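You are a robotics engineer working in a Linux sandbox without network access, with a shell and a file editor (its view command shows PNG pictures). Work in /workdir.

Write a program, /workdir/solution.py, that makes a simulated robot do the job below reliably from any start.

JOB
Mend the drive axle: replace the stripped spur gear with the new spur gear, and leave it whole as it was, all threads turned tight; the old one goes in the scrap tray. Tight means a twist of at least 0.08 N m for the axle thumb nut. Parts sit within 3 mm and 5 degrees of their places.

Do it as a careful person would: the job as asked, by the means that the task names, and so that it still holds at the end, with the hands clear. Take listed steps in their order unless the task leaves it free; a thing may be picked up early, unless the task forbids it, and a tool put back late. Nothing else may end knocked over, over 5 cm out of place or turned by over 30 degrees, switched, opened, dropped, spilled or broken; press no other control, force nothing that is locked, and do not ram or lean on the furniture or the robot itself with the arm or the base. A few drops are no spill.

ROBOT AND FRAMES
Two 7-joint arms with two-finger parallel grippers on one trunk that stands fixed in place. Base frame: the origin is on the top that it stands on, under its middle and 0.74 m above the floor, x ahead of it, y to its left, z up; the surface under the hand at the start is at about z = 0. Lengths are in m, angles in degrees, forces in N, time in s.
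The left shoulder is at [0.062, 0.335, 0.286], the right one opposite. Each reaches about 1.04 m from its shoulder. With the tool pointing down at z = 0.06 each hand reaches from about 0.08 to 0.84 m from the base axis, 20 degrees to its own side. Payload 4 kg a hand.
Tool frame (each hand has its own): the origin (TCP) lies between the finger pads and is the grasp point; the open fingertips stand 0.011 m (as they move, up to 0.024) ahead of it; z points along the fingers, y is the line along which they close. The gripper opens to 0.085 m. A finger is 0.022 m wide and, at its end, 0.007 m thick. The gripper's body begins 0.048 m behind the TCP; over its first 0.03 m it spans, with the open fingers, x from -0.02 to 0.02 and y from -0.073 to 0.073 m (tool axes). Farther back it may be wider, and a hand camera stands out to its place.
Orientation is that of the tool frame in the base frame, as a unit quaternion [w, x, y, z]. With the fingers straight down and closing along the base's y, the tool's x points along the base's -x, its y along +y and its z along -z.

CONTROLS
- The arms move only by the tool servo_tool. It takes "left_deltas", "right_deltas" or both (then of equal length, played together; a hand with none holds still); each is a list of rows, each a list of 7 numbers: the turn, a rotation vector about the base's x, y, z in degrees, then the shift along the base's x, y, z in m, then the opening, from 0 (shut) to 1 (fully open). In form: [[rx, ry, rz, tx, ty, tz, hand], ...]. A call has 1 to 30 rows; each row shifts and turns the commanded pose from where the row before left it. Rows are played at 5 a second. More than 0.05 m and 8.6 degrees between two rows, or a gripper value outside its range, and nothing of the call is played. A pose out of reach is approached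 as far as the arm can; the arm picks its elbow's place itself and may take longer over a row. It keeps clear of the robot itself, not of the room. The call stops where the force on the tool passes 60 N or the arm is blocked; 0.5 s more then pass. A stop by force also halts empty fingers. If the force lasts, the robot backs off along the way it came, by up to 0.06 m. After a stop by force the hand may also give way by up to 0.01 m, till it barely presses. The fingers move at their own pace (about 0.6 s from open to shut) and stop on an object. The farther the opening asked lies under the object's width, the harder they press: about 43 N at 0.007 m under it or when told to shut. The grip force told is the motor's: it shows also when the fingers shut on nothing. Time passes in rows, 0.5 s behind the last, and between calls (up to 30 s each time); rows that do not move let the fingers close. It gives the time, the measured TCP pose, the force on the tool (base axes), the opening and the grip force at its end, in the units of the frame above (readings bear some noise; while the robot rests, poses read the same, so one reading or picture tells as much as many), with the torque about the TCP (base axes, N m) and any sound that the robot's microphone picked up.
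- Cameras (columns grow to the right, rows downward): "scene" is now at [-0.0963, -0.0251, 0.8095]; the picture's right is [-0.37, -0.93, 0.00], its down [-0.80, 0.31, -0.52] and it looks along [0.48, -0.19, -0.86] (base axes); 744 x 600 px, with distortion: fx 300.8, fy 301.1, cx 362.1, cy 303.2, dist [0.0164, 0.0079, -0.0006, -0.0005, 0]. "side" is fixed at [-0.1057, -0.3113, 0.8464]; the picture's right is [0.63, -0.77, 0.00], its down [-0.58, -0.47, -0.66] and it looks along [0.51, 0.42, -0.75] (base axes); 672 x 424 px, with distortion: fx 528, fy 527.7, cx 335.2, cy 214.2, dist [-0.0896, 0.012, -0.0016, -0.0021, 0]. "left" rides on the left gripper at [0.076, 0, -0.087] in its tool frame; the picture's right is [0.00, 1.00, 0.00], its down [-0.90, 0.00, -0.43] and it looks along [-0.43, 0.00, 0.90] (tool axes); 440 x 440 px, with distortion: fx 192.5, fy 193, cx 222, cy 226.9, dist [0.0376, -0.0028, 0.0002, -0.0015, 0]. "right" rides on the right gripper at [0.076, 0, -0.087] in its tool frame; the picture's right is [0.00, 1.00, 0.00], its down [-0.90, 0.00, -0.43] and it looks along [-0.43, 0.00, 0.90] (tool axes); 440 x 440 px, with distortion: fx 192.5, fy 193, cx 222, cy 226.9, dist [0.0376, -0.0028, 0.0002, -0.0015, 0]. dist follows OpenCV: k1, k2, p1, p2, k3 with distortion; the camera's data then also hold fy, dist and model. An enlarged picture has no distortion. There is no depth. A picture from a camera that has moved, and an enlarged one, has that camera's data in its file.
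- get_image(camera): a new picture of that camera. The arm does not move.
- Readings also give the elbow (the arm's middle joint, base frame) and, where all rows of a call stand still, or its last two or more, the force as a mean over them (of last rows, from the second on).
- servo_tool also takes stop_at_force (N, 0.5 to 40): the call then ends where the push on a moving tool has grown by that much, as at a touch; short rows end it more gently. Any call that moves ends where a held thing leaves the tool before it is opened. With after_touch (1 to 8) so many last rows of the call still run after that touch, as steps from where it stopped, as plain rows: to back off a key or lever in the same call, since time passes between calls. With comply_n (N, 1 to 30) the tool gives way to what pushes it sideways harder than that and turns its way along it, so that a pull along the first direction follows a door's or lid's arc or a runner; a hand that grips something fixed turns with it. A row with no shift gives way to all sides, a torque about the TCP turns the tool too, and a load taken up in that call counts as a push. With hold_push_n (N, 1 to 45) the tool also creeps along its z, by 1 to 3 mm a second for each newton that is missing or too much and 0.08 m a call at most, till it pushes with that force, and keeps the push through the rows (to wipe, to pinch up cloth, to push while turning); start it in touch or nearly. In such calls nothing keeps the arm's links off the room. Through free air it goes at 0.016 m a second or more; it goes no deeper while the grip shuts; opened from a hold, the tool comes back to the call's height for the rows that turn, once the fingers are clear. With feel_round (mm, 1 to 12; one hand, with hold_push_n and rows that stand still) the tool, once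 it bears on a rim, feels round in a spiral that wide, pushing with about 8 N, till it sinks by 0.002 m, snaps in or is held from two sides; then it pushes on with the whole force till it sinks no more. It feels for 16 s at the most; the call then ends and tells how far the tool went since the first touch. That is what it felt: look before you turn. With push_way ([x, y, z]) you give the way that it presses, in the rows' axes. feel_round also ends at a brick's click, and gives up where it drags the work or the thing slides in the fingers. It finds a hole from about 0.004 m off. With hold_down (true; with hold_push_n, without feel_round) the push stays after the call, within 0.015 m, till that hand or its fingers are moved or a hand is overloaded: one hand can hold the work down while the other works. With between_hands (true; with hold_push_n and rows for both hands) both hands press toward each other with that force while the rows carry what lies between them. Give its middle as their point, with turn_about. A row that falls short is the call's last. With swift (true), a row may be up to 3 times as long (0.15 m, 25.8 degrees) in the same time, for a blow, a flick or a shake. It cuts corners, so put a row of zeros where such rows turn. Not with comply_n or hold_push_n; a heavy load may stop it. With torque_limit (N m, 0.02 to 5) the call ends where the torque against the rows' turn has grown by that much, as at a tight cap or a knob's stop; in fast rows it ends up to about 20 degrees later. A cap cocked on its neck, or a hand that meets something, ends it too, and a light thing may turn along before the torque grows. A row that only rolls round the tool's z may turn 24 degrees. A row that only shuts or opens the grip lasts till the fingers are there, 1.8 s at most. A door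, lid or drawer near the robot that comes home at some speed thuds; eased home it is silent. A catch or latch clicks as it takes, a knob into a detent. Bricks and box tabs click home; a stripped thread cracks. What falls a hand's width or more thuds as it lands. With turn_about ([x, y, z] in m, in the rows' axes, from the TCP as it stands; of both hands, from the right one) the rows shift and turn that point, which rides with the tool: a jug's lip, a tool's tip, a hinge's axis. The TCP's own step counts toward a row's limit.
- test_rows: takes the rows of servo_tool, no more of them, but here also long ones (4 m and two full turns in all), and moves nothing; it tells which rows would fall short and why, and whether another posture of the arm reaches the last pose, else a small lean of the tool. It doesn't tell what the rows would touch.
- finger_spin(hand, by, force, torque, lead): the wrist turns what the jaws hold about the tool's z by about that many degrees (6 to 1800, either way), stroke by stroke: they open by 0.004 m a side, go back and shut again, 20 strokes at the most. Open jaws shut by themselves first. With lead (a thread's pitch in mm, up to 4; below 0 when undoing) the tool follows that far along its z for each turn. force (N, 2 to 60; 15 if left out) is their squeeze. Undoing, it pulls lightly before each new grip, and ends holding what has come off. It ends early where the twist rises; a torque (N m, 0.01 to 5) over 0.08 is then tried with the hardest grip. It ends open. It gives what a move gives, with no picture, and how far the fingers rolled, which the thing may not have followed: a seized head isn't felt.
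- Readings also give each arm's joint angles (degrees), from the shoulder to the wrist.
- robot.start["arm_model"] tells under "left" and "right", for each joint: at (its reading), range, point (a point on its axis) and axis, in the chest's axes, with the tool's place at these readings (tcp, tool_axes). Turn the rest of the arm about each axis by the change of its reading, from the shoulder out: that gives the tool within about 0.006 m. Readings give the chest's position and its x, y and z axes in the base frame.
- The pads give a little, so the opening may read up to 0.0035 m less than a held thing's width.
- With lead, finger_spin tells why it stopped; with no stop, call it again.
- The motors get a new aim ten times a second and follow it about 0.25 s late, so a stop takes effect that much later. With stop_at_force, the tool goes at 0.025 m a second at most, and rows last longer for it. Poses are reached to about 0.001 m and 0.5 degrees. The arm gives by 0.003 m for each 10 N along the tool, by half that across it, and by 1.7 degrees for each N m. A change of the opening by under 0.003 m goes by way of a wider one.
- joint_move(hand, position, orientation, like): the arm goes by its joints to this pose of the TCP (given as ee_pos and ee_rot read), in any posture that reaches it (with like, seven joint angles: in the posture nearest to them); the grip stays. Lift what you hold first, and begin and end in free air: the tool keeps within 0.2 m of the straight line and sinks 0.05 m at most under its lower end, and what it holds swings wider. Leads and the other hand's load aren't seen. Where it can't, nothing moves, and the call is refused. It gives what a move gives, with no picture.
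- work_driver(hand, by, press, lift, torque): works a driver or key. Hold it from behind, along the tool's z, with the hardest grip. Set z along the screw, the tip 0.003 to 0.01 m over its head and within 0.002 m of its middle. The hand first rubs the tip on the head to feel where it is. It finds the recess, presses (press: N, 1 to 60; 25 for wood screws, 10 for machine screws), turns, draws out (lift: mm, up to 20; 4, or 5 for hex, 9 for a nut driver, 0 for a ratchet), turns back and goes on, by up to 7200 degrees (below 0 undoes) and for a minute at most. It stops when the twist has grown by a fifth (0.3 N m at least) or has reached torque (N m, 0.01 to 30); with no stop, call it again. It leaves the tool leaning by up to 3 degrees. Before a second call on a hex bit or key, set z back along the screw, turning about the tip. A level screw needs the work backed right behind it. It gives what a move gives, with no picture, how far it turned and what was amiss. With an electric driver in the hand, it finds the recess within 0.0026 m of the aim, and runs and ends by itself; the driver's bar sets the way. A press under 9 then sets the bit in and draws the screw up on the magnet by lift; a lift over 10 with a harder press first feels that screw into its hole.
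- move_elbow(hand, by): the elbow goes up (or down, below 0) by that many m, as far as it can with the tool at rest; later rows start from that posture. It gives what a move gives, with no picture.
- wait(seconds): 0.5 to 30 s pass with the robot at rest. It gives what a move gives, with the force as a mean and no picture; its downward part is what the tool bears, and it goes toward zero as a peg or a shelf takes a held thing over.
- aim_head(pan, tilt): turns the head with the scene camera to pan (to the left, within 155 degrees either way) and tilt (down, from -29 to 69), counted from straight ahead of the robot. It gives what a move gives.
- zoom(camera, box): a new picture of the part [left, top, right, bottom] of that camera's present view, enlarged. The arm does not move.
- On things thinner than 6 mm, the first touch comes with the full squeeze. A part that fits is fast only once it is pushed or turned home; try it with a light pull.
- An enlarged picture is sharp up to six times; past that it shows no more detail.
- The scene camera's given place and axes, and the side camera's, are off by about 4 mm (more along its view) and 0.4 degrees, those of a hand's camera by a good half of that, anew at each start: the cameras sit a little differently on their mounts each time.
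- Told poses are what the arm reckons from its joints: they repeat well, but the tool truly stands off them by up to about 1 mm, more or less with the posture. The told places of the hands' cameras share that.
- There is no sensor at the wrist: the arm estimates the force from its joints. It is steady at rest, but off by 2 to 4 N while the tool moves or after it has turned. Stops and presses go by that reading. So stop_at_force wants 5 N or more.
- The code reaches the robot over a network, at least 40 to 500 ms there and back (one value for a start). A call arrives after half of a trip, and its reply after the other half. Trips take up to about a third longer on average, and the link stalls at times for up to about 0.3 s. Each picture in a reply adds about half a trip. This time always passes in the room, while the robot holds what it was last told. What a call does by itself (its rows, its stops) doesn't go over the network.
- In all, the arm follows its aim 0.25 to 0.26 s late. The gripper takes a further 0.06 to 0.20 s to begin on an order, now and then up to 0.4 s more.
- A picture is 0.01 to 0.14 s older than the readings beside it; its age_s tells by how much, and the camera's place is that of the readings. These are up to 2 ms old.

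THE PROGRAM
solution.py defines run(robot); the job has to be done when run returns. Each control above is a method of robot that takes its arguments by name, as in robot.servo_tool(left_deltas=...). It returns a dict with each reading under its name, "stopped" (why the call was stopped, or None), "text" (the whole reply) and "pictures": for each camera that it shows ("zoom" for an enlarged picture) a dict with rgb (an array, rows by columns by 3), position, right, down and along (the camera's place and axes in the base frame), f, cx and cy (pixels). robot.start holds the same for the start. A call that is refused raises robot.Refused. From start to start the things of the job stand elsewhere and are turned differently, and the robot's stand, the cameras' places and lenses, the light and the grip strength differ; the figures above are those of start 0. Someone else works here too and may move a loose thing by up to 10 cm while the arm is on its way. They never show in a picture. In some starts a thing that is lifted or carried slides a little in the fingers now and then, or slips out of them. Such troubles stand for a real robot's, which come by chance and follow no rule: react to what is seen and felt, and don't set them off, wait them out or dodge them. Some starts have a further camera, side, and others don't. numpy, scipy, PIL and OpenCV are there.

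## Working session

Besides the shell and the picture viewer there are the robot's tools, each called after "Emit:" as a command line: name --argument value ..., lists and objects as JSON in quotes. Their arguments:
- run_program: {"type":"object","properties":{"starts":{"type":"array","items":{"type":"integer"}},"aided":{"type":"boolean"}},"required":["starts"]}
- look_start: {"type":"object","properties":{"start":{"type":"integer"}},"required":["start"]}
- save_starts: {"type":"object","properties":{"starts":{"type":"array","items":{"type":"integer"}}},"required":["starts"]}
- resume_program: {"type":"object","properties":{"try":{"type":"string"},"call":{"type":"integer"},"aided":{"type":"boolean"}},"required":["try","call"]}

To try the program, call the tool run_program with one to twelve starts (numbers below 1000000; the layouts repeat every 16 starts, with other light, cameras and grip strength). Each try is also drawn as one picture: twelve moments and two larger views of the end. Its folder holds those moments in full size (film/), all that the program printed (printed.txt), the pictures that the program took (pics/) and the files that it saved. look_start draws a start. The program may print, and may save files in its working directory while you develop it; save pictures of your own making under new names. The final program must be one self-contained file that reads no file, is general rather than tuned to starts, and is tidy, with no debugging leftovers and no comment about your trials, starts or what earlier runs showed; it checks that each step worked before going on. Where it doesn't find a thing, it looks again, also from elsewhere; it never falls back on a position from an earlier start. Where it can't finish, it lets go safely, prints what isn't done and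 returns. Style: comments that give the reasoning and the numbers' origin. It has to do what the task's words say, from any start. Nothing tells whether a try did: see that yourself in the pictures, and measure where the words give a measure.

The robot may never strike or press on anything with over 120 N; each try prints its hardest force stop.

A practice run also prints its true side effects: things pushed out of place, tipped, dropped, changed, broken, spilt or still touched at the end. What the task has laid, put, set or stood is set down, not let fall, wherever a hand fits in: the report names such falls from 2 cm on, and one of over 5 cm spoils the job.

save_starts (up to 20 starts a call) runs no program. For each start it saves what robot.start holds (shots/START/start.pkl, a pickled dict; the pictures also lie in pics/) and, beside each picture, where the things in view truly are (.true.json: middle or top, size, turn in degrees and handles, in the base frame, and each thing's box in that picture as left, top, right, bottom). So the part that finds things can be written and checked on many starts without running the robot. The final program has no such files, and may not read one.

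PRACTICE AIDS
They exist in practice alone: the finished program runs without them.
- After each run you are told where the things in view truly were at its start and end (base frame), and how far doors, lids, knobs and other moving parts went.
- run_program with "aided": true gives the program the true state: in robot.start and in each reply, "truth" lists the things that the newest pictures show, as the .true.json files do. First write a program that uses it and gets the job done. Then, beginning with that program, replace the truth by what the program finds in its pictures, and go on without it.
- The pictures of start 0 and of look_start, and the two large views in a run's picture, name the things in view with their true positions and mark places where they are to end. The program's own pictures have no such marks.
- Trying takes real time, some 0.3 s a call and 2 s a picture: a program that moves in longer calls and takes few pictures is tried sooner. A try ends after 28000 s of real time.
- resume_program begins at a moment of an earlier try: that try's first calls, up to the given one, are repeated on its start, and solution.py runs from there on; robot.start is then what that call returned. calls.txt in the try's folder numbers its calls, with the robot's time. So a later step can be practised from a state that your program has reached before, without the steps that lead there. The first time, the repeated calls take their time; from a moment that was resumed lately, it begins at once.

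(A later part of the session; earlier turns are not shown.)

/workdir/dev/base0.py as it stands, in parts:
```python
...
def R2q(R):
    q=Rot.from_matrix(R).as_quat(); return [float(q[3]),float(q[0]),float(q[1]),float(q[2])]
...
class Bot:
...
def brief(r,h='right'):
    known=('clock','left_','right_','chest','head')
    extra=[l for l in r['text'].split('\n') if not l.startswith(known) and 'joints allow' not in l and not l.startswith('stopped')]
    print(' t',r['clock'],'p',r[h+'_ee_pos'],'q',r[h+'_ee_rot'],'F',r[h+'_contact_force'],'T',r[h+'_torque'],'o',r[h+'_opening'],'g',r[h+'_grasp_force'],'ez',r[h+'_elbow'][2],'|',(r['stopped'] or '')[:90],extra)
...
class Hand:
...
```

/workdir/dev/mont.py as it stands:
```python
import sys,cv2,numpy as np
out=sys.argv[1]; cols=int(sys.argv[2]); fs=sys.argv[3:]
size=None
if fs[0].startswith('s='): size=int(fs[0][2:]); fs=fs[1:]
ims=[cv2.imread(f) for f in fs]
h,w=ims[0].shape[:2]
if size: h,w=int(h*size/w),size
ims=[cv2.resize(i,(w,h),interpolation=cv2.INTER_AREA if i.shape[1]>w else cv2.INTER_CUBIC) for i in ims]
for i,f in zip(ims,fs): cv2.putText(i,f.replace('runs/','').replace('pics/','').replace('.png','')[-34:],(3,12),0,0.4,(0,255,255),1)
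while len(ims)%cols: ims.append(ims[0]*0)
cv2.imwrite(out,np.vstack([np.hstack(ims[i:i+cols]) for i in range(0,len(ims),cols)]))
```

Emit:
run_program --starts '[1,2,4,6,11,14]' --aided true

```text
start 1: the program ran to its end; ended at 79 s after 61 calls; force stops 0; side effects: none; picture: runs/008_start1/film.png
truly, at the start (base frame, m): new spur gear middle [0.275, -0.211, 0.005], turned 56.0 degrees; drive hub middle [0.277, -0.07, 0.07], turned -90.0 degrees; foam wheel middle [0.277, -0.07, 0.089], turned -90.0 degrees; thrust cone middle [0.277, -0.07, 0.109], turned -90.0 degrees; axle thumb nut middle [0.277, -0.07, 0.122], turned -90.0 degrees; stripped spur gear middle [0.277, -0.07, 0.055], turned -90.0 degrees; scrap top [0.297, 0.095, 0.004], turned -87.0 degrees; drive axle leaflet middle [0.512, -0.142, 0.133], turned -86.0 degrees; scrap tray middle [0.297, 0.095, 0.013], turned -87.0 degrees; cross brace middle [0.362, 0.32, 0.004], turned -85.0 degrees; upper wishbone middle [0.28, 0.296, 0.004], turned -94.0 degrees
truly, at the end (base frame, m): new spur gear middle [0.276, -0.212, 0.005], turned 57.0 degrees; drive hub middle [0.277, -0.07, 0.07], turned -90.0 degrees; foam wheel middle [0.277, -0.07, 0.089], turned -90.0 degrees; thrust cone middle [0.277, -0.07, 0.109], turned -90.0 degrees; axle thumb nut middle [0.277, -0.07, 0.122], turned -90.0 degrees; stripped spur gear middle [0.277, -0.07, 0.055], turned -90.0 degrees; scrap top [0.297, 0.095, 0.004], turned -87.0 degrees; drive axle leaflet middle [0.512, -0.142, 0.133], turned -86.0 degrees; right steering block middle [0.278, 0.386, 0.009], turned -95.0 degrees; kingpin spring middle [0.352, 0.395, 0.006], turned -90.0 degrees
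4, 0.8, -1.2] T [-0.06, 0.26, 0.07] o 0.0479 g 36.8 ez 0.6449 |  []
 t 41.2 p [0.2756, -0.2113, 0.2004] q [0.0, 0.966, 0.258, 0.002] F [1.8, 1.9, -0.3] T [-0.23, 0.14, -0.04] o 0.0479 g 36.5 ez 0.7071 |  []
   TRUE new spur gear [0.275, -0.212, 0.182] 56.0 1 [0.176, 0.188]
 t 43.5 p [0.297, 0.0947, 0.1994] q [0.003, 0.707, 0.707, -0.002] F [-1.0, -0.1, -1.6] T [0.07, -0.25, 0.15] o 0.0479 g 36.3 ez 0.6438 |  []
   TRUE new spur gear [0.297, 0.095, 0.181] 116.0 1 [0.175, 0.187]
   TRUE scrap tray [0.297, 0.095, 0.013] -87.0 0 [0.0, 0.025]
 t 45.0 p [0.2976, 0.0948, 0.0598] q [0.0, 0.708, 0.707, 0.001] F [0.3, 1.7, -0.3] T [-0.13, 0.08, 0.1] o 0.0479 g 36.3 ez 0.5938 |  []
[76.2, 42.5, 24.4, 97.7, -23.3, 44.7, 49.2] every row is in reach
 t 48.9 p [0.2751, -0.2114, 0.199] q [-0.001, 0.966, 0.258, 0.001] F [1.3, 1.6, -0.7] T [-0.29, 0.25, 0.09] o 0.0479 g 36.6 ez 0.707 |  []
   TRUE new spur gear [0.275, -0.212, 0.181] 56.0 1 [0.175, 0.187]
 t 53.0 p [0.2761, -0.2111, 0.0237] q [-0.001, 0.966, 0.259, 0.001] F [-1.8, -0.4, 0.0] T [-0.12, -0.18, 0.15] o 0.0479 g 36.2 ez 0.646 | stopped in row 10 (right hand): the force on the tool changed by as much as was asked; the []
   TRUE new spur gear [0.276, -0.212, 0.005] 56.0 0 [0.0, 0.01]
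 t 61.7 p [0.2758, -0.2122, 0.0239] q [0.002, 0.966, 0.258, -0.001] F [-0.9, 0.6, 0.6] T [-0.09, -0.16, 0.13] o 0.0655 g 0.0 ez 0.6461 |  []
 t 63.1 p [0.2758, -0.2123, 0.0241] q [0.002, 0.966, 0.258, -0.001] F [-1.1, 0.0, 0.1] T [-0.02, -0.21, 0.12] o 0.0479 g 36.5 ez 0.6461 |  []
 t 64.7 p [0.275, -0.2117, 0.1997] q [0.001, 0.966, 0.259, -0.001] F [-0.1, -0.1, -0.1] T [-0.06, -0.02, -0.07] o 0.0479 g 36.6 ez 0.7071 |  []
   TRUE new spur gear [0.275, -0.212, 0.181] 56.0 1 [0.175, 0.186]
 t 67.8 p [0.2973, 0.0941, 0.1996] q [0.002, 0.708, 0.707, 0.002] F [-1.9, -0.6, -0.1] T [0.11, -0.19, 0.21] o 0.0479 g 36.4 ez 0.651 |  []
   TRUE new spur gear [0.298, 0.094, 0.181] 116.0 1 [0.175, 0.186]
   TRUE scrap tray [0.297, 0.095, 0.013] -87.0 0 [0.0, 0.025]
 t 70.8 p [0.2759, -0.212, 0.2] q [0.001, 0.966, 0.259, 0.0] F [-1.4, 0.5, 0.9] T [0.0, -0.26, 0.0] o 0.0479 g 36.7 ez 0.7071 |  []
   TRUE new spur gear [0.276, -0.212, 0.181] 57.0 1 [0.176, 0.187]
 t 75.0 p [0.2765, -0.2116, 0.024] q [0.001, 0.966, 0.259, 0.0] F [0.5, 0.4, 1.8] T [-0.15, 0.04, 0.08] o 0.0479 g 36.9 ez 0.6461 | stopped in row 10 (right hand): the force on the tool changed by as much as was asked; the []
   TRUE new spur gear [0.276, -0.212, 0.005] 57.0 0 [0.0, 0.01]

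start 2: the program ran to its end; ended at 89 s after 61 calls; force stops 0; side effects: none; picture: runs/008_start2/film.png
truly, at the start (base frame, m): new spur gear middle [0.282, -0.051, 0.005], turned -91.0 degrees; foam wheel middle [0.277, -0.12, 0.089], turned -90.0 degrees; thrust cone middle [0.277, -0.12, 0.109], turned -90.0 degrees; axle thumb nut middle [0.277, -0.12, 0.122], turned -90.0 degrees; stripped spur gear middle [0.277, -0.12, 0.055], turned -90.0 degrees; scrap top [0.28, -0.235, 0.004], turned -19.0 degrees; drive axle leaflet middle [0.508, 0.003, 0.133], turned -85.0 degrees; scrap tray middle [0.28, -0.235, 0.013], turned -19.0 degrees
truly, at the end (base frame, m): new spur gear middle [0.329, -0.001, 0.005], turned -106.0 degrees; foam wheel middle [0.276, -0.121, 0.089], turned -91.0 degrees; thrust cone middle [0.277, -0.12, 0.109], turned -92.0 degrees; axle thumb nut middle [0.277, -0.12, 0.122], turned -90.0 degrees; stripped spur gear middle [0.277, -0.12, 0.055], turned -90.0 degrees; scrap top [0.28, -0.235, 0.004], turned -19.0 degrees; drive axle leaflet middle [0.508, 0.003, 0.133], turned -85.0 degrees; scrap tray middle [0.28, -0.235, 0.013], turned -19.0 degrees; right steering block middle [0.278, 0.336, 0.009], turned -95.0 degrees; kingpin spring middle [0.352, 0.345, 0.006], turned -90.0 degrees; front suspension leaflet middle [0.544, 0.51, 0.133], turned -90.0 degrees; thumb nut middle [0.177, 0.415, 0.006], turned -90.0 degrees; riser block middle [0.192, 0.36, 0.004], turned -86.0 degrees; lower wishbone middle [0.193, 0.276, 0.023], turned -87.0 degrees; bumper plate middle [0.414, 0.305, 0.004], turned -93.0 degrees; cross brace middle [0.362, 0.27, 0.004], turned -85.0 degrees
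6 ez 0.6202 |  []
 t 46.3 p [0.2814, -0.0512, 0.2001] q [0.0, 0.966, 0.258, 0.0] F [0.6, -0.4, 0.0] T [0.09, 0.14, -0.11] o 0.0477 g 47.9 ez 0.6889 |  []
   TRUE new spur gear [0.282, -0.052, 0.179] -91.0 3 [0.172, 0.185]
 t 48.9 p [0.2794, -0.2354, 0.1998] q [-0.002, 0.708, 0.706, -0.001] F [-0.3, -0.1, 0.3] T [0.06, 0.1, -0.03] o 0.0477 g 47.7 ez 0.706 |  []
   TRUE new spur gear [0.28, -0.237, 0.179] -31.0 3 [0.172, 0.185]
   TRUE scrap tray [0.28, -0.235, 0.013] -19.0 0 [0.0, 0.025]
 t 50.6 p [0.2801, -0.2344, 0.0605] q [-0.001, 0.708, 0.706, 0.0] F [1.4, 0.2, 1.0] T [-0.03, 0.32, 0.02] o 0.0477 g 47.6 ez 0.6711 |  []
[41.6, 23.4, 23.7, 143.6, -32.5, 17.5, 101.5] every row is in reach
 t 54.5 p [0.2812, -0.05, 0.2004] q [0.0, 0.966, 0.259, 0.002] F [-0.8, 1.4, -1.5] T [-0.31, -0.16, -0.03] o 0.0477 g 48.2 ez 0.6909 |  []
   TRUE new spur gear [0.282, -0.051, 0.18] -91.0 3 [0.173, 0.186]
 t 59.0 p [0.2813, -0.0507, 0.0265] q [0.0, 0.966, 0.26, 0.002] F [2.3, 0.2, 0.1] T [-0.13, 0.25, 0.09] o 0.0477 g 47.9 ez 0.624 | stopped in row 10 (right hand): the force on the tool changed by as much as was asked; the []
   TRUE new spur gear [0.282, -0.051, 0.005] -91.0 2 [0.0, 0.011]
 t 68.6 p [0.2821, -0.0511, 0.0239] q [-0.001, 0.966, 0.259, 0.0] F [2.5, -0.5, 2.7] T [0.11, 0.23, -0.05] o 0.0656 g 0.1 ez 0.6219 |  []
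 t 70.5 p [0.2825, -0.0509, 0.024] q [-0.001, 0.967, 0.256, -0.001] F [1.5, -0.6, 2.9] T [0.47, 0.02, 0.05] o 0.0 g 36.9 ez 0.6219 |  []
 t 72.3 p [0.2825, -0.0517, 0.1998] q [-0.001, 0.966, 0.257, -0.001] F [1.6, -0.7, 0.3] T [0.26, 0.23, 0.02] o 0.0 g 37.0 ez 0.6911 |  []
   TRUE new spur gear [0.329, -0.001, 0.005] -106.0 0 [0.0, 0.01]
 t 75.7 p [0.2821, -0.2351, 0.1998] q [-0.001, 0.71, 0.705, -0.001] F [2.6, -1.4, 3.2] T [0.47, 0.38, -0.06] o 0.0 g 37.1 ez 0.7069 |  []
   TRUE new spur gear [0.329, -0.001, 0.005] -106.0 0 [0.0, 0.01]
   TRUE scrap tray [0.28, -0.235, 0.013] -19.0 0 [0.0, 0.025]
 t 79.0 p [0.2825, -0.051, 0.1999] q [-0.001, 0.966, 0.258, -0.004] F [1.4, -0.1, 0.9] T [0.18, 0.13, -0.11] o 0.0 g 37.6 ez 0.6899 |  []
   TRUE new spur gear [0.329, -0.001, 0.005] -106.0 0 [0.0, 0.01]
 t 84.4 p [0.2827, -0.0503, 0.0239] q [0.0, 0.966, 0.258, -0.004] F [-1.2, 1.0, -1.1] T [-0.24, -0.03, 0.22] o 0.0 g 37.5 ez 0.6221 | stopped in row 10 (right hand): the force on the tool changed by as much as was asked; the []
   TRUE new spur gear [0.329, -0.001, 0.005] -106.0 0 [0.0, 0.01]
   TRUE scrap tray [0.28, -0.235, 0.013] -19.0 0 [0.0, 0.025]

start 4: the program ran to its end; ended at 93 s after 61 calls; force stops 0; side effects: none; picture: runs/008_start4/film.png
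truly, at the start (base frame, m): new spur gear middle [0.46, -0.146, 0.005], turned -131.0 degrees; foam wheel middle [0.377, -0.12, 0.089], turned -90.0 degrees; thrust cone middle [0.377, -0.12, 0.109], turned -90.0 degrees; axle thumb nut middle [0.377, -0.12, 0.122], turned -90.0 degrees; stripped spur gear middle [0.377, -0.12, 0.055], turned -90.0 degrees; scrap top [0.397, 0.045, 0.004], turned -87.0 degrees; drive axle leaflet middle [0.624, -0.034, 0.133], turned -86.0 degrees; scrap tray middle [0.397, 0.045, 0.013], turned -87.0 degrees; upper wishbone middle [0.38, 0.246, 0.004], turned -94.0 degrees; cross brace middle [0.462, 0.27, 0.004], turned -85.0 degrees
truly, at the end (base frame, m): new spur gear middle [0.494, -0.222, 0.005], turned -159.0 degrees; foam wheel middle [0.377, -0.12, 0.089], turned -90.0 degrees; thrust cone middle [0.377, -0.12, 0.109], turned -90.0 degrees; axle thumb nut middle [0.377, -0.12, 0.122], turned -90.0 degrees; stripped spur gear middle [0.377, -0.12, 0.055], turned -90.0 degrees; scrap top [0.397, 0.045, 0.004], turned -87.0 degrees; thumb nut middle [0.277, 0.415, 0.006], turned -90.0 degrees
 F [-0.9, -0.7, -2.0] T [-0.05, -0.15, -0.12] o 0.048 g 45.5 ez 0.5682 |  []
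   TRUE new spur gear [0.46, -0.147, 0.181] -131.0 0 [0.176, 0.186]
 t 50.1 p [0.4228, -0.0318, 0.2002] q [-0.003, 0.839, 0.544, 0.003] F [-0.5, -1.4, -1.1] T [0.16, -0.07, -0.22] o 0.048 g 45.8 ez 0.5371 |  ['right hand out of reach, approached as far as the arm can: row 5 (row 5: joint 1 at its end (1 is at the shoulder); short by 0.005 m and 2.0 degrees)']
   TRUE new spur gear [0.423, -0.032, 0.181] -95.0 0 [0.176, 0.186]
   TRUE scrap tray [0.397, 0.045, 0.013] -87.0 0 [0.0, 0.025]
 t 51.9 p [0.4222, -0.0329, 0.1388] q [-0.003, 0.84, 0.543, 0.002] F [-0.3, -0.3, -1.9] T [0.06, 0.07, -0.25] o 0.048 g 45.1 ez 0.476 |  ['right hand out of reach, approached as far as the arm can: row 2 (row 2: joint 1 at its end (1 is at the shoulder); short by 0.009 m and 0.0 degrees)']
[175.4, -64.0, 92.7, 98.4, 64.6, 83.5, -26.0] every row is in reach
 t 56.5 p [0.486, -0.2244, 0.2794] q [-0.003, 0.999, 0.051, 0.004] F [-2.4, -0.4, -0.4] T [0.09, -0.39, -0.16] o 0.048 g 46.1 ez 0.586 |  []
   TRUE new spur gear [0.486, -0.224, 0.26] -155.0 0 [0.255, 0.265]
 t 61.4 p [0.4859, -0.224, 0.0993] q [-0.002, 0.999, 0.052, 0.004] F [1.0, -1.7, 1.8] T [0.12, 0.08, 0.24] o 0.048 g 46.0 ez 0.515 |  []
   TRUE new spur gear [0.494, -0.222, 0.005] -159.0 0 [0.0, 0.01]
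 t 72.2 p [0.5199, -0.2995, 0.1033] q [-0.002, 0.999, 0.052, 0.004] F [0.1, -0.7, 0.4] T [-0.14, 0.03, 0.05] o 0.0656 g 0.1 ez 0.4998 |  []
 t 74.0 p [0.5199, -0.2997, 0.1034] q [-0.002, 0.999, 0.052, 0.004] F [0.1, 0.0, 0.7] T [-0.23, 0.13, 0.08] o 0.0 g 36.9 ez 0.4998 |  []
 t 75.8 p [0.5195, -0.2993, 0.2797] q [-0.003, 0.999, 0.052, 0.006] F [-0.8, 1.6, -2.1] T [-0.55, -0.17, -0.05] o 0.0 g 36.3 ez 0.5749 |  []
   TRUE new spur gear [0.494, -0.222, 0.005] -159.0 0 [0.0, 0.01]
 t 78.7 p [0.4231, -0.0323, 0.2792] q [-0.001, 0.839, 0.545, 0.001] F [-1.8, -0.6, -1.0] T [-0.05, -0.12, 0.06] o 0.0 g 37.1 ez 0.5538 |  []
   TRUE new spur gear [0.494, -0.222, 0.005] -159.0 0 [0.0, 0.01]
   TRUE scrap tray [0.397, 0.045, 0.013] -87.0 0 [0.0, 0.025]
 t 82.2 p [0.5199, -0.2988, 0.2792] q [-0.001, 0.999, 0.052, 0.004] F [-2.0, 0.1, 1.0] T [-0.33, -0.11, 0.02] o 0.0 g 36.8 ez 0.573 |  []
   TRUE new spur gear [0.494, -0.222, 0.005] -159.0 0 [0.0, 0.01]
 t 87.8 p [0.5203, -0.2998, 0.1003] q [-0.001, 0.999, 0.052, 0.003] F [1.7, 1.1, 1.4] T [-0.31, 0.25, -0.03] o 0.0 g 36.9 ez 0.498 |  []
   TRUE new spur gear [0.494, -0.222, 0.005] -159.0 0 [0.0, 0.01]

start 6: the program ran to its end; ended at 83 s after 61 calls; force stops 0; side effects: none; picture: runs/008_start6/film.png
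truly, at the start (base frame, m): new spur gear middle [0.228, -0.254, 0.005], turned 69.0 degrees; foam wheel middle [0.175, 0.005, 0.089], turned -45.0 degrees; thrust cone middle [0.175, 0.005, 0.109], turned -45.0 degrees; axle thumb nut middle [0.175, 0.005, 0.122], turned -45.0 degrees; stripped spur gear middle [0.175, 0.005, 0.055], turned -45.0 degrees; scrap top [0.072, 0.136, 0.004], turned -42.0 degrees; drive axle leaflet middle [0.364, 0.165, 0.133], turned -47.0 degrees; blue pit towel middle [0.585, -0.386, 0.021], its own corners [[0.533, -0.385, 0.001], [0.574, -0.498, 0.002], [0.695, -0.284, 0.001], [0.517, -0.302, 0.001]], 26% lying open; folded club t-shirt middle [0.362, -0.547, 0.031], turned -44.0 degrees; folded club t-shirt middle [0.361, -0.542, 0.01], turned -46.0 degrees
truly, at the end (base frame, m): new spur gear middle [0.228, -0.254, 0.005], turned 69.0 degrees; foam wheel middle [0.175, 0.005, 0.089], turned -45.0 degrees; thrust cone middle [0.175, 0.005, 0.109], turned -45.0 degrees; axle thumb nut middle [0.175, 0.005, 0.122], turned -45.0 degrees; stripped spur gear middle [0.175, 0.005, 0.055], turned -45.0 degrees; scrap top [0.072, 0.136, 0.004], turned -42.0 degrees; drive axle leaflet middle [0.364, 0.165, 0.133], turned -47.0 degrees
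, -0.002] F [-1.6, -2.2, 1.8] T [0.43, -0.27, -0.06] o 0.0 g 37.0 ez 0.651 |  ['stops so far: 1']
 t 42.0 p [0.2295, -0.2529, 0.2953] q [-0.003, 0.966, 0.258, 0.0] F [-0.9, 1.7, 0.6] T [-0.06, -0.23, -0.17] o 0.0 g 37.2 ez 0.6348 |  ['stops so far: 1']
   TRUE new spur gear [0.228, -0.254, 0.005] 69.0 0 [0.0, 0.01]
 t 45.3 p [0.0725, 0.1375, 0.2944] q [0.002, 0.708, 0.706, 0.0] F [-0.4, -0.1, 1.9] T [0.22, -0.22, -0.06] o 0.0 g 36.6 ez 0.6442 |  ['stops so far: 1']
   TRUE new spur gear [0.228, -0.254, 0.005] 69.0 0 [0.0, 0.01]
   TRUE scrap tray [0.072, 0.136, 0.013] -42.0 0 [0.0, 0.025]
 t 46.7 p [0.0736, 0.1375, 0.1545] q [0.001, 0.709, 0.705, 0.0] F [0.4, 0.1, 1.4] T [0.15, 0.06, -0.08] o 0.0 g 37.3 ez 0.609 |  ['stops so far: 1']
[-63.0, -39.1, -128.8, 94.2, -33.3, 63.3, 33.3] every row is in reach
 t 51.3 p [0.2289, -0.2538, 0.2944] q [-0.005, 0.967, 0.256, 0.001] F [-0.7, -1.5, -2.2] T [0.42, -0.04, -0.08] o 0.0 g 36.9 ez 0.6361 |  ['stops so far: 1']
   TRUE new spur gear [0.228, -0.254, 0.005] 69.0 0 [0.0, 0.01]
 t 55.5 p [0.2302, -0.2524, 0.1157] q [-0.001, 0.966, 0.257, -0.001] F [0.8, -0.9, 1.4] T [0.01, 0.08, -0.05] o 0.0 g 36.7 ez 0.646 |  ['stops so far: 1']
   TRUE new spur gear [0.228, -0.254, 0.005] 69.0 0 [0.0, 0.01]
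 t 64.2 p [0.2293, -0.2534, 0.1185] q [0.0, 0.967, 0.256, -0.002] F [-0.7, 0.6, -0.7] T [-0.05, -0.16, 0.02] o 0.0647 g 0.0 ez 0.6449 |  ['stops so far: 1']
 t 66.0 p [0.2294, -0.2535, 0.1185] q [-0.001, 0.967, 0.256, -0.001] F [0.9, 2.6, -0.4] T [-0.33, 0.07, 0.0] o 0.0 g 37.4 ez 0.6449 |  ['stops so far: 1']
 t 67.5 p [0.2289, -0.2532, 0.2952] q [-0.002, 0.967, 0.256, 0.0] F [0.5, 1.9, -2.3] T [-0.26, 0.08, -0.15] o 0.0 g 36.7 ez 0.6311 |  ['stops so far: 1']
   TRUE new spur gear [0.228, -0.254, 0.005] 69.0 0 [0.0, 0.01]
 t 71.2 p [0.0725, 0.1372, 0.2937] q [0.004, 0.708, 0.706, -0.003] F [3.5, 2.1, 0.2] T [-0.22, 0.34, -0.04] o 0.0 g 37.5 ez 0.6259 |  ['stops so far: 1']
   TRUE new spur gear [0.228, -0.254, 0.005] 69.0 0 [0.0, 0.01]
   TRUE scrap tray [0.072, 0.136, 0.013] -42.0 0 [0.0, 0.025]
 t 74.2 p [0.229, -0.2534, 0.295] q [-0.004, 0.966, 0.258, -0.002] F [-0.3, 1.8, -1.9] T [-0.27, -0.09, -0.08] o 0.0 g 36.6 ez 0.687 |  ['stops so far: 1']
   TRUE new spur gear [0.228, -0.254, 0.005] 69.0 0 [0.0, 0.01]
 t 78.7 p [0.2303, -0.253, 0.1154] q [0.0, 0.966, 0.258, -0.003] F [-0.5, 0.8, 0.9] T [-0.17, 0.01, 0.0] o 0.0 g 36.9 ez 0.643 |  ['stops so far: 1']
   TRUE new spur gear [0.228, -0.254, 0.005] 69.0 0 [0.0, 0.01]

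start 11: the program ran to its end; ended at 83 s after 61 calls; force stops 0; side effects: none; picture: runs/008_start11/film.png
truly, at the start (base frame, m): new spur gear middle [0.216, -0.323, 0.005], turned -113.0 degrees; foam wheel middle [0.277, -0.17, 0.089], turned -90.0 degrees; thrust cone middle [0.277, -0.17, 0.109], turned -90.0 degrees; axle thumb nut middle [0.277, -0.17, 0.122], turned -90.0 degrees; stripped spur gear middle [0.277, -0.17, 0.055], turned -90.0 degrees; scrap top [0.297, -0.005, 0.004], turned -87.0 degrees; drive axle leaflet middle [0.515, -0.221, 0.133], turned -85.0 degrees; scrap tray middle [0.297, -0.005, 0.013], turned -87.0 degrees
truly, at the end (base frame, m): new spur gear middle [0.216, -0.323, 0.005], turned -113.0 degrees; foam wheel middle [0.277, -0.17, 0.089], turned -90.0 degrees; thrust cone middle [0.277, -0.17, 0.109], turned -90.0 degrees; axle thumb nut middle [0.277, -0.17, 0.122], turned -90.0 degrees; stripped spur gear middle [0.277, -0.17, 0.055], turned -90.0 degrees; scrap top [0.297, -0.005, 0.004], turned -87.0 degrees; front suspension leaflet middle [0.544, 0.46, 0.133], turned -90.0 degrees; drive axle leaflet middle [0.515, -0.221, 0.133], turned -85.0 degrees
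11, 0.0424] q [0.0, -0.297, 0.955, 0.001] F [-0.4, -0.2, 0.7] T [0.22, -0.08, 0.06] o 0.0651 g 0.0 ez 0.5559 |  []
 t 38.7 p [0.2893, -0.4611, 0.0425] q [0.0, -0.297, 0.955, 0.001] F [-0.1, -0.2, 0.3] T [0.3, -0.01, 0.03] o 0.0 g 34.2 ez 0.5559 |  []
 t 40.4 p [0.2893, -0.4613, 0.2189] q [0.002, -0.297, 0.955, 0.0] F [0.3, -0.5, -1.1] T [0.16, 0.1, -0.02] o 0.0 g 34.5 ez 0.625 |  []
   TRUE new spur gear [0.216, -0.323, 0.005] -113.0 0 [0.0, 0.01]
 t 43.4 p [0.3706, -0.1425, 0.2185] q [0.003, 0.734, -0.679, -0.002] F [0.1, -1.1, -1.9] T [0.07, 0.11, -0.11] o 0.0 g 34.4 ez 0.564 |  []
   TRUE new spur gear [0.216, -0.323, 0.005] -113.0 0 [0.0, 0.01]
   TRUE scrap tray [0.297, -0.005, 0.013] -87.0 0 [0.0, 0.025]
 t 45.4 p [0.3701, -0.1433, 0.0782] q [0.004, 0.734, -0.679, -0.002] F [0.4, -1.5, -1.2] T [0.21, 0.2, -0.07] o 0.0 g 35.1 ez 0.4969 |  []
[80.4, 59.0, 85.3, 121.8, -64.5, 71.0, -49.9] every row is in reach
 t 49.8 p [0.2886, -0.4614, 0.2193] q [0.002, -0.296, 0.955, 0.003] F [-0.3, 0.8, -1.0] T [0.11, 0.02, 0.01] o 0.0 g 33.7 ez 0.628 |  []
   TRUE new spur gear [0.216, -0.323, 0.005] -113.0 0 [0.0, 0.01]
 t 54.3 p [0.2894, -0.4608, 0.0386] q [-0.001, -0.297, 0.955, 0.001] F [-1.0, -0.1, 0.0] T [-0.08, -0.16, 0.03] o 0.0 g 34.6 ez 0.5591 |  []
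   TRUE new spur gear [0.216, -0.323, 0.005] -113.0 0 [0.0, 0.01]
 t 64.1 p [0.2892, -0.4615, 0.043] q [-0.001, -0.296, 0.955, 0.001] F [-1.0, -0.1, -0.3] T [0.09, -0.14, -0.02] o 0.0651 g 0.1 ez 0.573 |  []
 t 65.8 p [0.2893, -0.4614, 0.0431] q [-0.001, -0.296, 0.955, 0.001] F [-1.1, -0.3, -0.6] T [0.05, -0.11, -0.03] o 0.0 g 36.6 ez 0.573 |  []
 t 67.5 p [0.2896, -0.4602, 0.2185] q [0.0, -0.297, 0.955, 0.0] F [-0.5, -0.9, -1.2] T [0.17, 0.0, -0.15] o 0.0 g 36.7 ez 0.6389 |  []
   TRUE new spur gear [0.216, -0.323, 0.005] -113.0 0 [0.0, 0.01]
 t 70.6 p [0.3698, -0.1424, 0.2186] q [0.001, 0.733, -0.68, -0.001] F [-1.7, -1.8, -1.2] T [-0.01, -0.15, -0.12] o 0.0 g 37.0 ez 0.5809 |  []
   TRUE new spur gear [0.216, -0.323, 0.005] -113.0 0 [0.0, 0.01]
   TRUE scrap tray [0.297, -0.005, 0.013] -87.0 0 [0.0, 0.025]
 t 73.5 p [0.2892, -0.4615, 0.2183] q [0.001, -0.294, 0.956, 0.006] F [-0.6, 0.0, -0.8] T [0.05, -0.16, -0.1] o 0.0 g 37.1 ez 0.6392 |  []
   TRUE new spur gear [0.216, -0.323, 0.005] -113.0 0 [0.0, 0.01]
 t 78.0 p [0.2892, -0.4612, 0.039] q [0.0, -0.296, 0.955, 0.002] F [0.1, -0.7, -1.2] T [0.15, -0.15, -0.02] o 0.0 g 36.2 ez 0.5771 |  []
   TRUE new spur gear [0.216, -0.323, 0.005] -113.0 0 [0.0, 0.01]

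start 14: the program ran to its end; ended at 80 s after 61 calls; force stops 0; side effects: none; picture: runs/008_start14/film.png
truly, at the start (base frame, m): new spur gear middle [0.317, -0.078, 0.005], turned -38.0 degrees; foam wheel middle [0.175, 0.005, 0.089], turned -45.0 degrees; thrust cone middle [0.175, 0.005, 0.109], turned -45.0 degrees; axle thumb nut middle [0.175, 0.005, 0.122], turned -45.0 degrees; stripped spur gear middle [0.175, 0.005, 0.055], turned -45.0 degrees; scrap top [0.124, -0.085, 0.004], turned 37.0 degrees; drive axle leaflet middle [0.34, 0.172, 0.133], turned -44.0 degrees; blue pit towel middle [0.585, -0.386, 0.021], its own corners [[0.533, -0.385, 0.001], [0.574, -0.498, 0.002], [0.695, -0.284, 0.001], [0.517, -0.302, 0.001]], 26% lying open; folded club t-shirt middle [0.362, -0.547, 0.031], turned -44.0 degrees; folded club t-shirt middle [0.361, -0.542, 0.01], turned -46.0 degrees
truly, at the end (base frame, m): new spur gear middle [0.318, -0.078, 0.005], turned -31.0 degrees; foam wheel middle [0.175, 0.005, 0.089], turned -45.0 degrees; thrust cone middle [0.175, 0.005, 0.109], turned -45.0 degrees; axle thumb nut middle [0.175, 0.005, 0.122], turned -45.0 degrees; stripped spur gear middle [0.175, 0.005, 0.055], turned -45.0 degrees; scrap top [0.124, -0.085, 0.004], turned 37.0 degrees; drive axle leaflet middle [0.34, 0.172, 0.133], turned -44.0 degrees; scrap tray middle [0.124, -0.085, 0.013], turned 37.0 degrees
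, -0.23] o 0.048 g 48.0 ez 0.673 |  ['stops so far: 1']
   TRUE new spur gear [0.317, -0.079, 0.181] -38.0 2 [0.175, 0.187]
 t 44.5 p [0.1237, -0.0857, 0.1994] q [0.002, 0.707, 0.707, -0.001] F [0.6, -0.3, -3.2] T [-0.03, 0.1, -0.11] o 0.048 g 47.5 ez 0.706 |  ['stops so far: 1']
   TRUE new spur gear [0.124, -0.086, 0.181] 22.0 2 [0.175, 0.187]
   TRUE scrap tray [0.124, -0.085, 0.013] 37.0 0 [0.0, 0.025]
 t 46.1 p [0.1244, -0.0857, 0.0593] q [0.001, 0.708, 0.706, -0.001] F [0.2, -0.3, -2.5] T [-0.13, 0.27, -0.15] o 0.048 g 47.8 ez 0.6651 |  ['stops so far: 1']
[-89.6, -25.2, -153.5, 140.3, -33.4, 20.0, 55.4] every row is in reach
 t 50.1 p [0.3174, -0.078, 0.1998] q [-0.002, 0.966, 0.26, 0.003] F [-3.5, -2.0, -1.6] T [0.28, -0.36, -0.17] o 0.048 g 47.2 ez 0.671 |  ['stops so far: 1']
   TRUE new spur gear [0.317, -0.079, 0.183] -36.0 1 [0.177, 0.188]
 t 54.4 p [0.317, -0.0779, 0.022] q [0.0, 0.967, 0.256, 0.001] F [-0.7, -1.3, 2.0] T [0.25, -0.16, 0.05] o 0.048 g 47.2 ez 0.598 | stopped in row 10 (right hand): the force on the tool changed by as much as was asked; the ['stops so far: 1']
   TRUE new spur gear [0.317, -0.078, 0.005] -36.0 0 [0.0, 0.01]
 t 63.2 p [0.3167, -0.0785, 0.0243] q [0.001, 0.965, 0.261, -0.001] F [1.5, 0.4, -1.1] T [-0.05, 0.08, 0.04] o 0.0657 g 0.1 ez 0.5982 |  ['stops so far: 1']
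 t 65.2 p [0.3167, -0.0787, 0.0242] q [0.001, 0.965, 0.261, -0.001] F [1.2, -0.3, -0.3] T [0.02, 0.05, -0.01] o 0.048 g 47.8 ez 0.5982 |  ['stops so far: 1']
 t 66.8 p [0.3167, -0.0784, 0.2006] q [0.0, 0.965, 0.261, -0.001] F [0.7, 0.6, -2.7] T [0.22, 0.02, -0.23] o 0.048 g 47.6 ez 0.67 |  ['stops so far: 1']
   TRUE new spur gear [0.318, -0.078, 0.181] -36.0 1 [0.176, 0.187]
 t 69.3 p [0.1242, -0.0854, 0.2001] q [0.0, 0.706, 0.708, -0.002] F [2.7, 0.6, -3.1] T [-0.09, 0.42, 0.07] o 0.048 g 48.0 ez 0.7059 |  ['stops so far: 1']
   TRUE new spur gear [0.124, -0.085, 0.181] 24.0 1 [0.175, 0.187]
   TRUE scrap tray [0.124, -0.085, 0.013] 37.0 0 [0.0, 0.025]
 t 71.7 p [0.3173, -0.078, 0.1995] q [0.001, 0.965, 0.262, -0.002] F [0.4, -1.0, -0.9] T [0.16, 0.01, -0.23] o 0.0477 g 46.6 ez 0.669 |  ['stops so far: 1']
   TRUE new spur gear [0.318, -0.078, 0.184] -32.0 1 [0.178, 0.189]
 t 75.9 p [0.3172, -0.0783, 0.0217] q [0.0, 0.965, 0.263, -0.001] F [-0.3, -1.5, 6.1] T [0.21, 0.21, 0.09] o 0.0477 g 46.2 ez 0.5951 |  ['stops so far: 1']
   TRUE new spur gear [0.318, -0.078, 0.005] -31.0 0 [0.0, 0.01]
   TRUE scrap tray [0.124, -0.085, 0.013] 37.0 0 [0.0, 0.025]
```

```bash
cd /workdir; ls runs
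```

```text
002_start0
003_start0
004_start0
005_start0
006_start0
007_start0
008_start1
008_start11
008_start14
008_start2
008_start4
008_start6
```

```bash
cd /workdir; for s in 4 6 11 14; do echo == $s; head -16 runs/008_start$s/printed.txt | sed 's/q \[[^]]*\] F.*ez/ez/' | cut -c1-250 | paste -sd' ' | sed 's/ t /\n t /g'; done; cd runs; python3 ../dev/mont.py ../pics/a.png 3 s=560 008_start{2,4,6,11,14,1}/scene0.png
```

```text
== 4

 t 4.9 p [0.2995, 0.4197, 0.4503] ez 0.7029 |  [] 
 t 12.5 p [0.3762, -0.1197, 0.2198] ez 0.671 |  [] [165.4, -24.6, 117.9, 107.3, 24.4, 62.9, 3.4] 
 t 14.4 p [0.3511, -0.1637, 0.1904] ez 0.678 |  [] [156.5, -21.9, 115.2, 117.9, 24.4, 55.0, 6.1] 
 t 18.5 p [0.3767, -0.1199, 0.1554] ez 0.587 |  [] [162.1, -45.1, 100.7, 113.6, 49.4, 66.2, 67.5] 
 t 22.5 p [0.3769, -0.1206, 0.155] ez 0.648 |  [] [169.5, -31.4, 121.8, 113.4, 33.1, 53.8, -4.7] 
 t 26.5 p [0.377, -0.1203, 0.155] ez 0.6498 |  [] [169.9, -30.7, 122.7, 113.8, 32.6, 52.9, -93.9] 
 t 29.8 p [0.3769, -0.1203, 0.1559] ez 0.6589 |  [] [173.4, -28.2, 129.0, 113.4, 28.0, 51.4, -149.1] 
 t 35.2 p [0.3763, -0.1207, 0.1553] ez 0.5451 |  [] [161.2, -52.8, 92.2, 113.8, 55.6, 74.1, -29.3]    TRUE new spur gear [0.46, -0.146, 0.005] -131.0 0 [0.0, 0.01]
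== 6

 t 4.1 p [0.3086, 0.323, 0.4496] ez 0.6979 | stopped in row 12 (left hand): the arm was blocked (hand on something outside); the comman ['stops so far: 1'] 
 t 10.8 p [0.1739, 0.0049, 0.2205] ez 0.693 |  ['stops so far: 1'] [42.2, 15.2, -35.4, 109.4, 10.2, 58.4, -22.1] 
 t 12.2 p [0.1496, -0.0381, 0.1901] ez 0.699 |  ['stops so far: 1'] [41.5, 11.6, -36.1, 120.4, 8.8, 50.3, -22.7] 
 t 15.7 p [0.1749, 0.0051, 0.1552] ez 0.6609 |  ['stops so far: 1'] [32.0, 27.7, -52.9, 115.2, 28.3, 50.9, 49.7] 
 t 19.1 p [0.1751, 0.005, 0.1551] ez 0.68 |  ['stops so far: 1'] [48.7, 20.9, -28.3, 115.8, 13.2, 46.5, -24.7] 
 t 22.6 p [0.174, 0.0046, 0.1551] ez 0.686 |  ['stops so far: 1'] [66.0, 18.3, -6.4, 116.5, 2.9, 45.4, -104.3] 
 t 25.3 p [0.1745, 0.0047, 0.1547] ez 0.6859 |  ['stops so far: 1'] [76.7, 18.0, 7.3, 116.9, -3.1, 45.4, -157.5] 
 t 30.1 p [0.1749, 0.0052, 0.1559] ez 0.6801 |  ['stops so far: 1'] [49.6, 20.7, -27.4, 115.7, 13.0, 46.7, -24.7]    TRUE new spur gear [0.228, -0.254, 0.005] 69.0 0 [0.0, 0.01]
== 11

 t 4.5 p [0.3001, 0.4207, 0.4497] ez 0.7011 |  [] 
 t 10.1 p [0.3513, -0.3068, 0.2386] ez 0.4779 |  [] [59.9, 62.1, 126.8, 118.9, -46.9, 103.8, -168.2] 
 t 12.0 p [0.3264, -0.35, 0.2089] ez 0.4909 |  [] [54.4, 60.0, 124.4, 126.2, -46.0, 95.9, -158.6] 
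 t 15.8 p [0.3515, -0.3068, 0.1741] ez 0.5779 |  [] [67.4, 45.3, 103.5, 126.5, -46.1, 73.4, -94.2] 
 t 19.6 p [0.3516, -0.3067, 0.174] ez 0.4601 |  [] [60.0, 64.7, 118.2, 126.6, -53.3, 95.1, -167.5] 
 t 21.4 p [0.3512, -0.3073, 0.1734] ez 0.3431 |  ['right hand out of reach, approached as far as the arm can: row 4 (row 4: joint 6, 7 at its end (1 is at the shoulder); short by 0.001 m and 7.0 degrees)'] [49.1, 81.6, 133.6, 126.6, -54.2, 117.3, -175.6] 
 t 22.8 p [0.3498, -0.3081, 0.1735] ez 0.3439 |  ['right hand out of reach, approached as far as the arm can: row 1 (row 1: joint 6, 7 at its end (1 is at the shoulder); short by 0.001 m and 7.0 degrees)'] [49.0, 81.4, 133.5, 126.8, -54.0, 117.1, -175.3] 
 t 28.1 p [0.3508, -0.308, 0.1739] ez 0.5758 |  [] [67.0, 45.6, 103.8, 126.6, -46.2, 74.0, -56.8]    TRUE new spur gear [0.216, -0.323, 0.005] -113.0 0 [0.0, 0.01]
== 14

 t 4.1 p [0.3031, 0.3301, 0.4485] ez 0.6969 | stopped in row 12 (left hand): the arm was blocked; the commanded pose is now the measured ['the left forearm leant on something, up to 31 N', 'stops so far: 1'] 
 t 10.7 p [0.1751, 0.0051, 0.2191] ez 0.585 |  ['stops so far: 1'] [-55.3, -43.9, -84.3, 108.5, -44.2, 80.7, 42.2] 
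 t 12.3 p [0.1499, -0.0382, 0.1895] ez 0.588 |  ['stops so far: 1'] [-48.8, -43.2, -81.3, 119.6, -44.5, 74.4, 45.5] 
 t 15.9 p [0.1751, 0.0047, 0.1546] ez 0.642 |  ['stops so far: 1'] [-65.7, -31.4, -113.7, 115.5, -35.3, 56.2, 120.0] 
 t 19.5 p [0.1753, 0.0051, 0.1543] ez 0.592 |  ['stops so far: 1'] [-59.6, -42.4, -97.6, 115.3, -46.7, 66.6, 42.1] 
 t 23.1 p [0.1746, 0.0047, 0.1542] ez 0.5901 |  ['stops so far: 1'] [-59.5, -42.8, -97.0, 115.3, -47.1, 67.1, -47.4] 
 t 25.9 p [0.175, 0.005, 0.1542] ez 0.5919 |  ['stops so far: 1'] [-59.4, -42.5, -97.4, 115.4, -46.9, 66.6, -107.7] 
 t 30.9 p [0.175, 0.005, 0.1547] ez 0.67 |  ['stops so far: 1'] [-78.3, -23.5, -134.9, 115.5, -21.4, 49.6, 15.0]    TRUE new spur gear [0.317, -0.078, 0.005] -38.0 0 [0.0, 0.01]
```

View /workdir/pics/a.png

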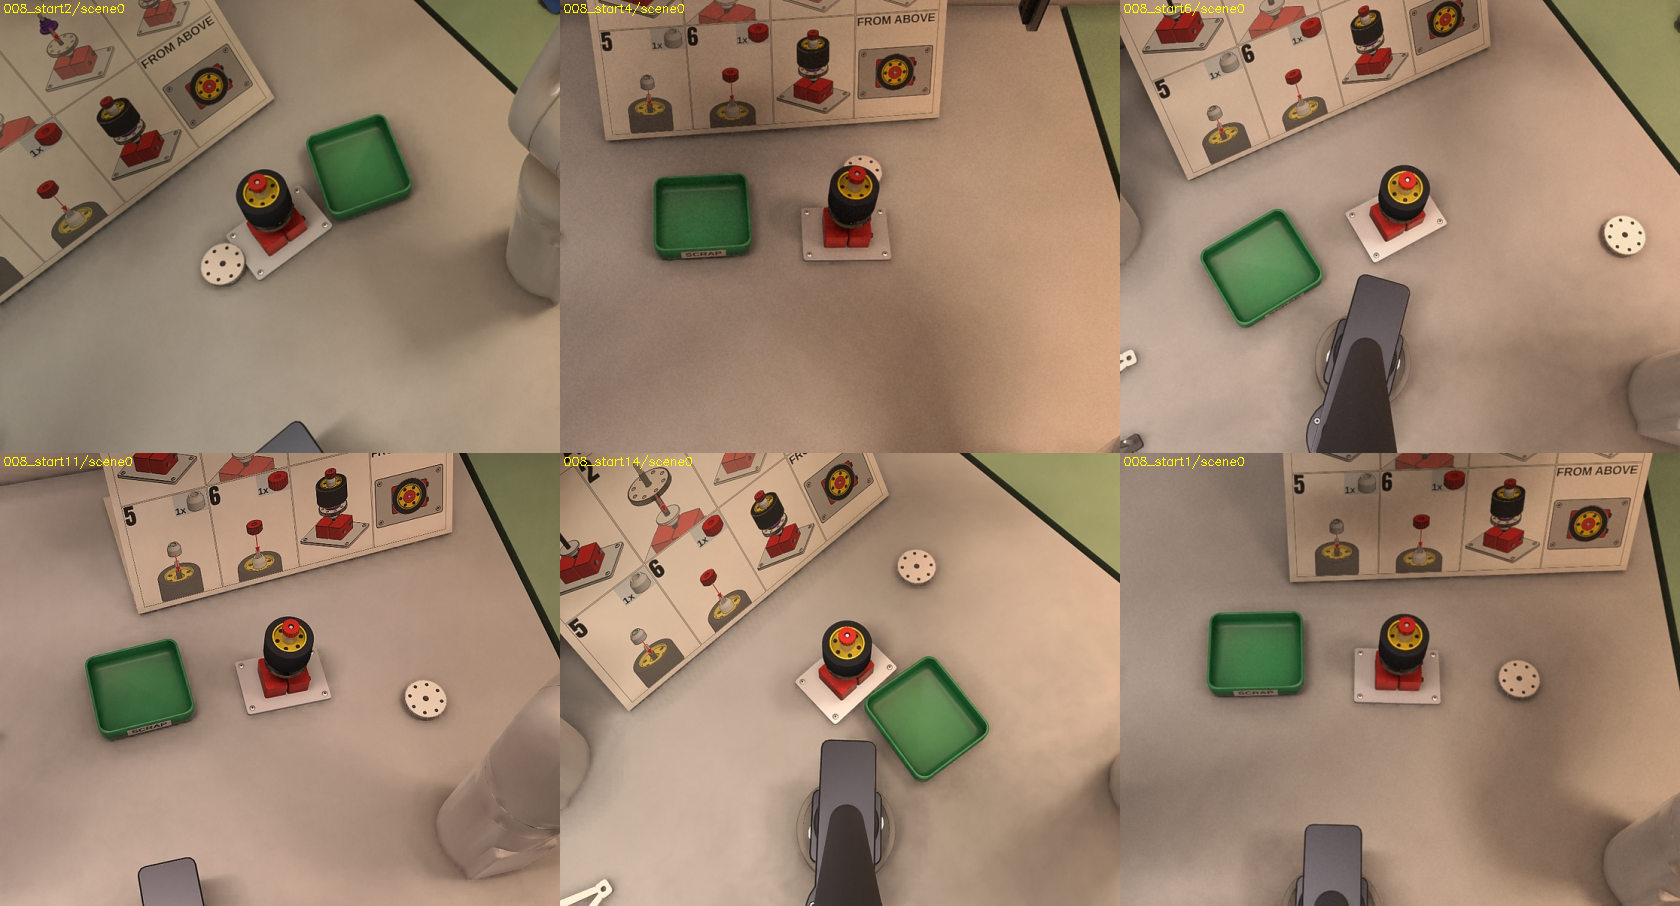

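```bash
cd /workdir; python3 -c "
import pickle
for i in range(16):
    s=pickle.load(open(f'shots/{i}/start.pkl','rb'))
    print(i,[round(x) for x in s['left_joint angles']],[round(x) for x in s['right_joint angles']],s['pictures']['side']['position'],s['pictures']['scene']['position'])
"
cat >> dev/base0.py <<'EOF'
import sys
def fk(robot,h,q):
    m=robot.start['arm_model'][h];R=np.eye(3);t=np.zeros(3)
    for a,p,d in zip(m['axis'],m['point'],np.array(q)-m['at']):
        Ri=Rot.from_rotvec(np.array(a)/np.linalg.norm(a)*d,degrees=True).as_matrix();p=np.array(p)
        t=t+R@(p-Ri@p);R=R@Ri
    return R@m['tcp']+t+robot.start['chest position'],R@np.array(m['tool_axes']).T
EOF
cat dev/base0.py > solution.py; cat >> solution.py <<'EOF'
def run(robot):
    sys.stdout=open('log.txt','w',buffering=1)
    b=Bot(robot)
    def jm(h,q):
        p,R=fk(robot,h,q)
        try: b.last=robot.joint_move(hand=h,position=p.tolist(),orientation=R2q(R),like=q)
        except robot.Refused as e: print('REFUSED',q,e);return
        print(h,q,p.round(4),b.last[h+'_joint angles']);brief(b.last,h)
    print(robot.start['right_joint angles'],robot.start['left_joint angles'])
    jm('right',[0,-5,0,95,0,90,90])
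    jm('right',[-70,-5,0,95,0,90,90])
    robot.get_image(camera='scene')
    jm('left',[50,20,0,90,0,70,90])
    jm('left',[60,35,0,75,0,70,0])
    L=Hand(b,'left')
    for s in (1,-1,-1,1,1,-1):
        brief(robot.servo_tool(left_deltas=[[0,0,23.9*s,0,0,0,1]]*6),'left');print(robot.wait(seconds=0.5)['left_joint angles'])
    jm('left',[60,35,0,75,0,70,0])
    jm('left',[61,35,0,75,0,70,0])
    jm('left',[61,35,0,75,0,70,150])
    jm('left',[75,65,0,20,0,95,0])
    jm('right',[-70,-5,0,20,0,20,90])
    robot.get_image(camera='scene')
EOF
```

```text
0 [17, 8, -22, 83, 3, 89, 141] [-11, 17, -46, 86, 12, 82, 145] [-0.1057 -0.3113  0.8464] [-0.0963 -0.0251  0.8095]
1 [48, 13, 11, 80, -2, 88, 142] [110, -30, 64, 96, 27, 97, 135] [-0.2939  0.4866  0.4389] [-0.0984  0.0021  0.803 ]
2 [36, 48, -12, 38, 9, 95, 137] [92, -25, 59, 99, 21, 94, 146] [-0.0473  0.3364  0.7498] [-0.1068 -0.0457  0.8113]
3 [22, 10, -19, 83, 3, 87, 139] [-41, 36, -77, 81, 35, 90, 147] [-0.1878  0.3594  0.681 ] [-0.0918  0.0027  0.8093]
4 [29, 26, -13, 64, 6, 91, 140] [114, -27, 72, 98, 25, 90, 137] [ 0.1724 -0.715   0.6187] [-0.0902 -0.0011  0.8109]
5 [20, 22, -20, 68, 8, 91, 141] [-42, 31, -81, 82, 31, 92, 143] [ 0.0224 -0.7002  0.5894] [-0.0813 -0.0175  0.8253]
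6 [14, 8, -25, 86, 4, 87, 141] [-41, 33, -84, 81, 33, 94, 142] [ 0.042  -0.4027  0.9897] [-0.1059  0.0157  0.7988]
7 [18, 16, -32, 72, 8, 94, 132] [30, -3, 3, 92, 0, 91, 153] [-0.0314  0.1043  0.952 ] [-9.810e-02  2.000e-04  8.033e-01]
8 [32, 12, -9, 79, 2, 90, 139] [-34, 20, -71, 91, 19, 83, 142] [-0.1381  0.3968  0.7373] [-0.0973  0.0098  0.8046]
9 [25, 12, -17, 80, 4, 88, 138] [118, -30, 68, 91, 28, 100, 133] [-0.0606  0.4031  0.8016] [-0.0986 -0.0263  0.8078]
10 [27, 9, -12, 80, 2, 91, 141] [39, -3, 11, 93, 1, 90, 152] [-0.1293  0.2853  0.8458] [-0.1017 -0.0162  0.8021]
11 [45, 33, 8, 49, -4, 99, 140] [32, 18, 71, 82, -17, 92, -142] [ 0.0256 -0.8847  0.6333] [-0.0962 -0.0135  0.8062]
12 [60, 28, 16, 54, -7, 99, 133] [48, 10, 78, 91, -10, 87, -150] [0.4087 0.5002 0.6404] [-0.1012 -0.0118  0.8016]
13 [37, 8, 0, 80, 0, 91, 144] [17, 2, -14, 87, 0, 92, 149] [ 0.0467 -0.6471  0.7468] [-0.0914 -0.003   0.8097]
14 [37, 12, -3, 76, 1, 93, 140] [-53, 27, -85, 82, 27, 95, 150] [ 0.5435 -0.8002  0.6361] [-0.0964  0.0025  0.8048]
15 [31, 26, -9, 63, 4, 91, 140] [122, -30, 72, 92, 29, 96, 131] [-0.2681  0.4275  0.5784] [-0.0995 -0.0011  0.8021]
```

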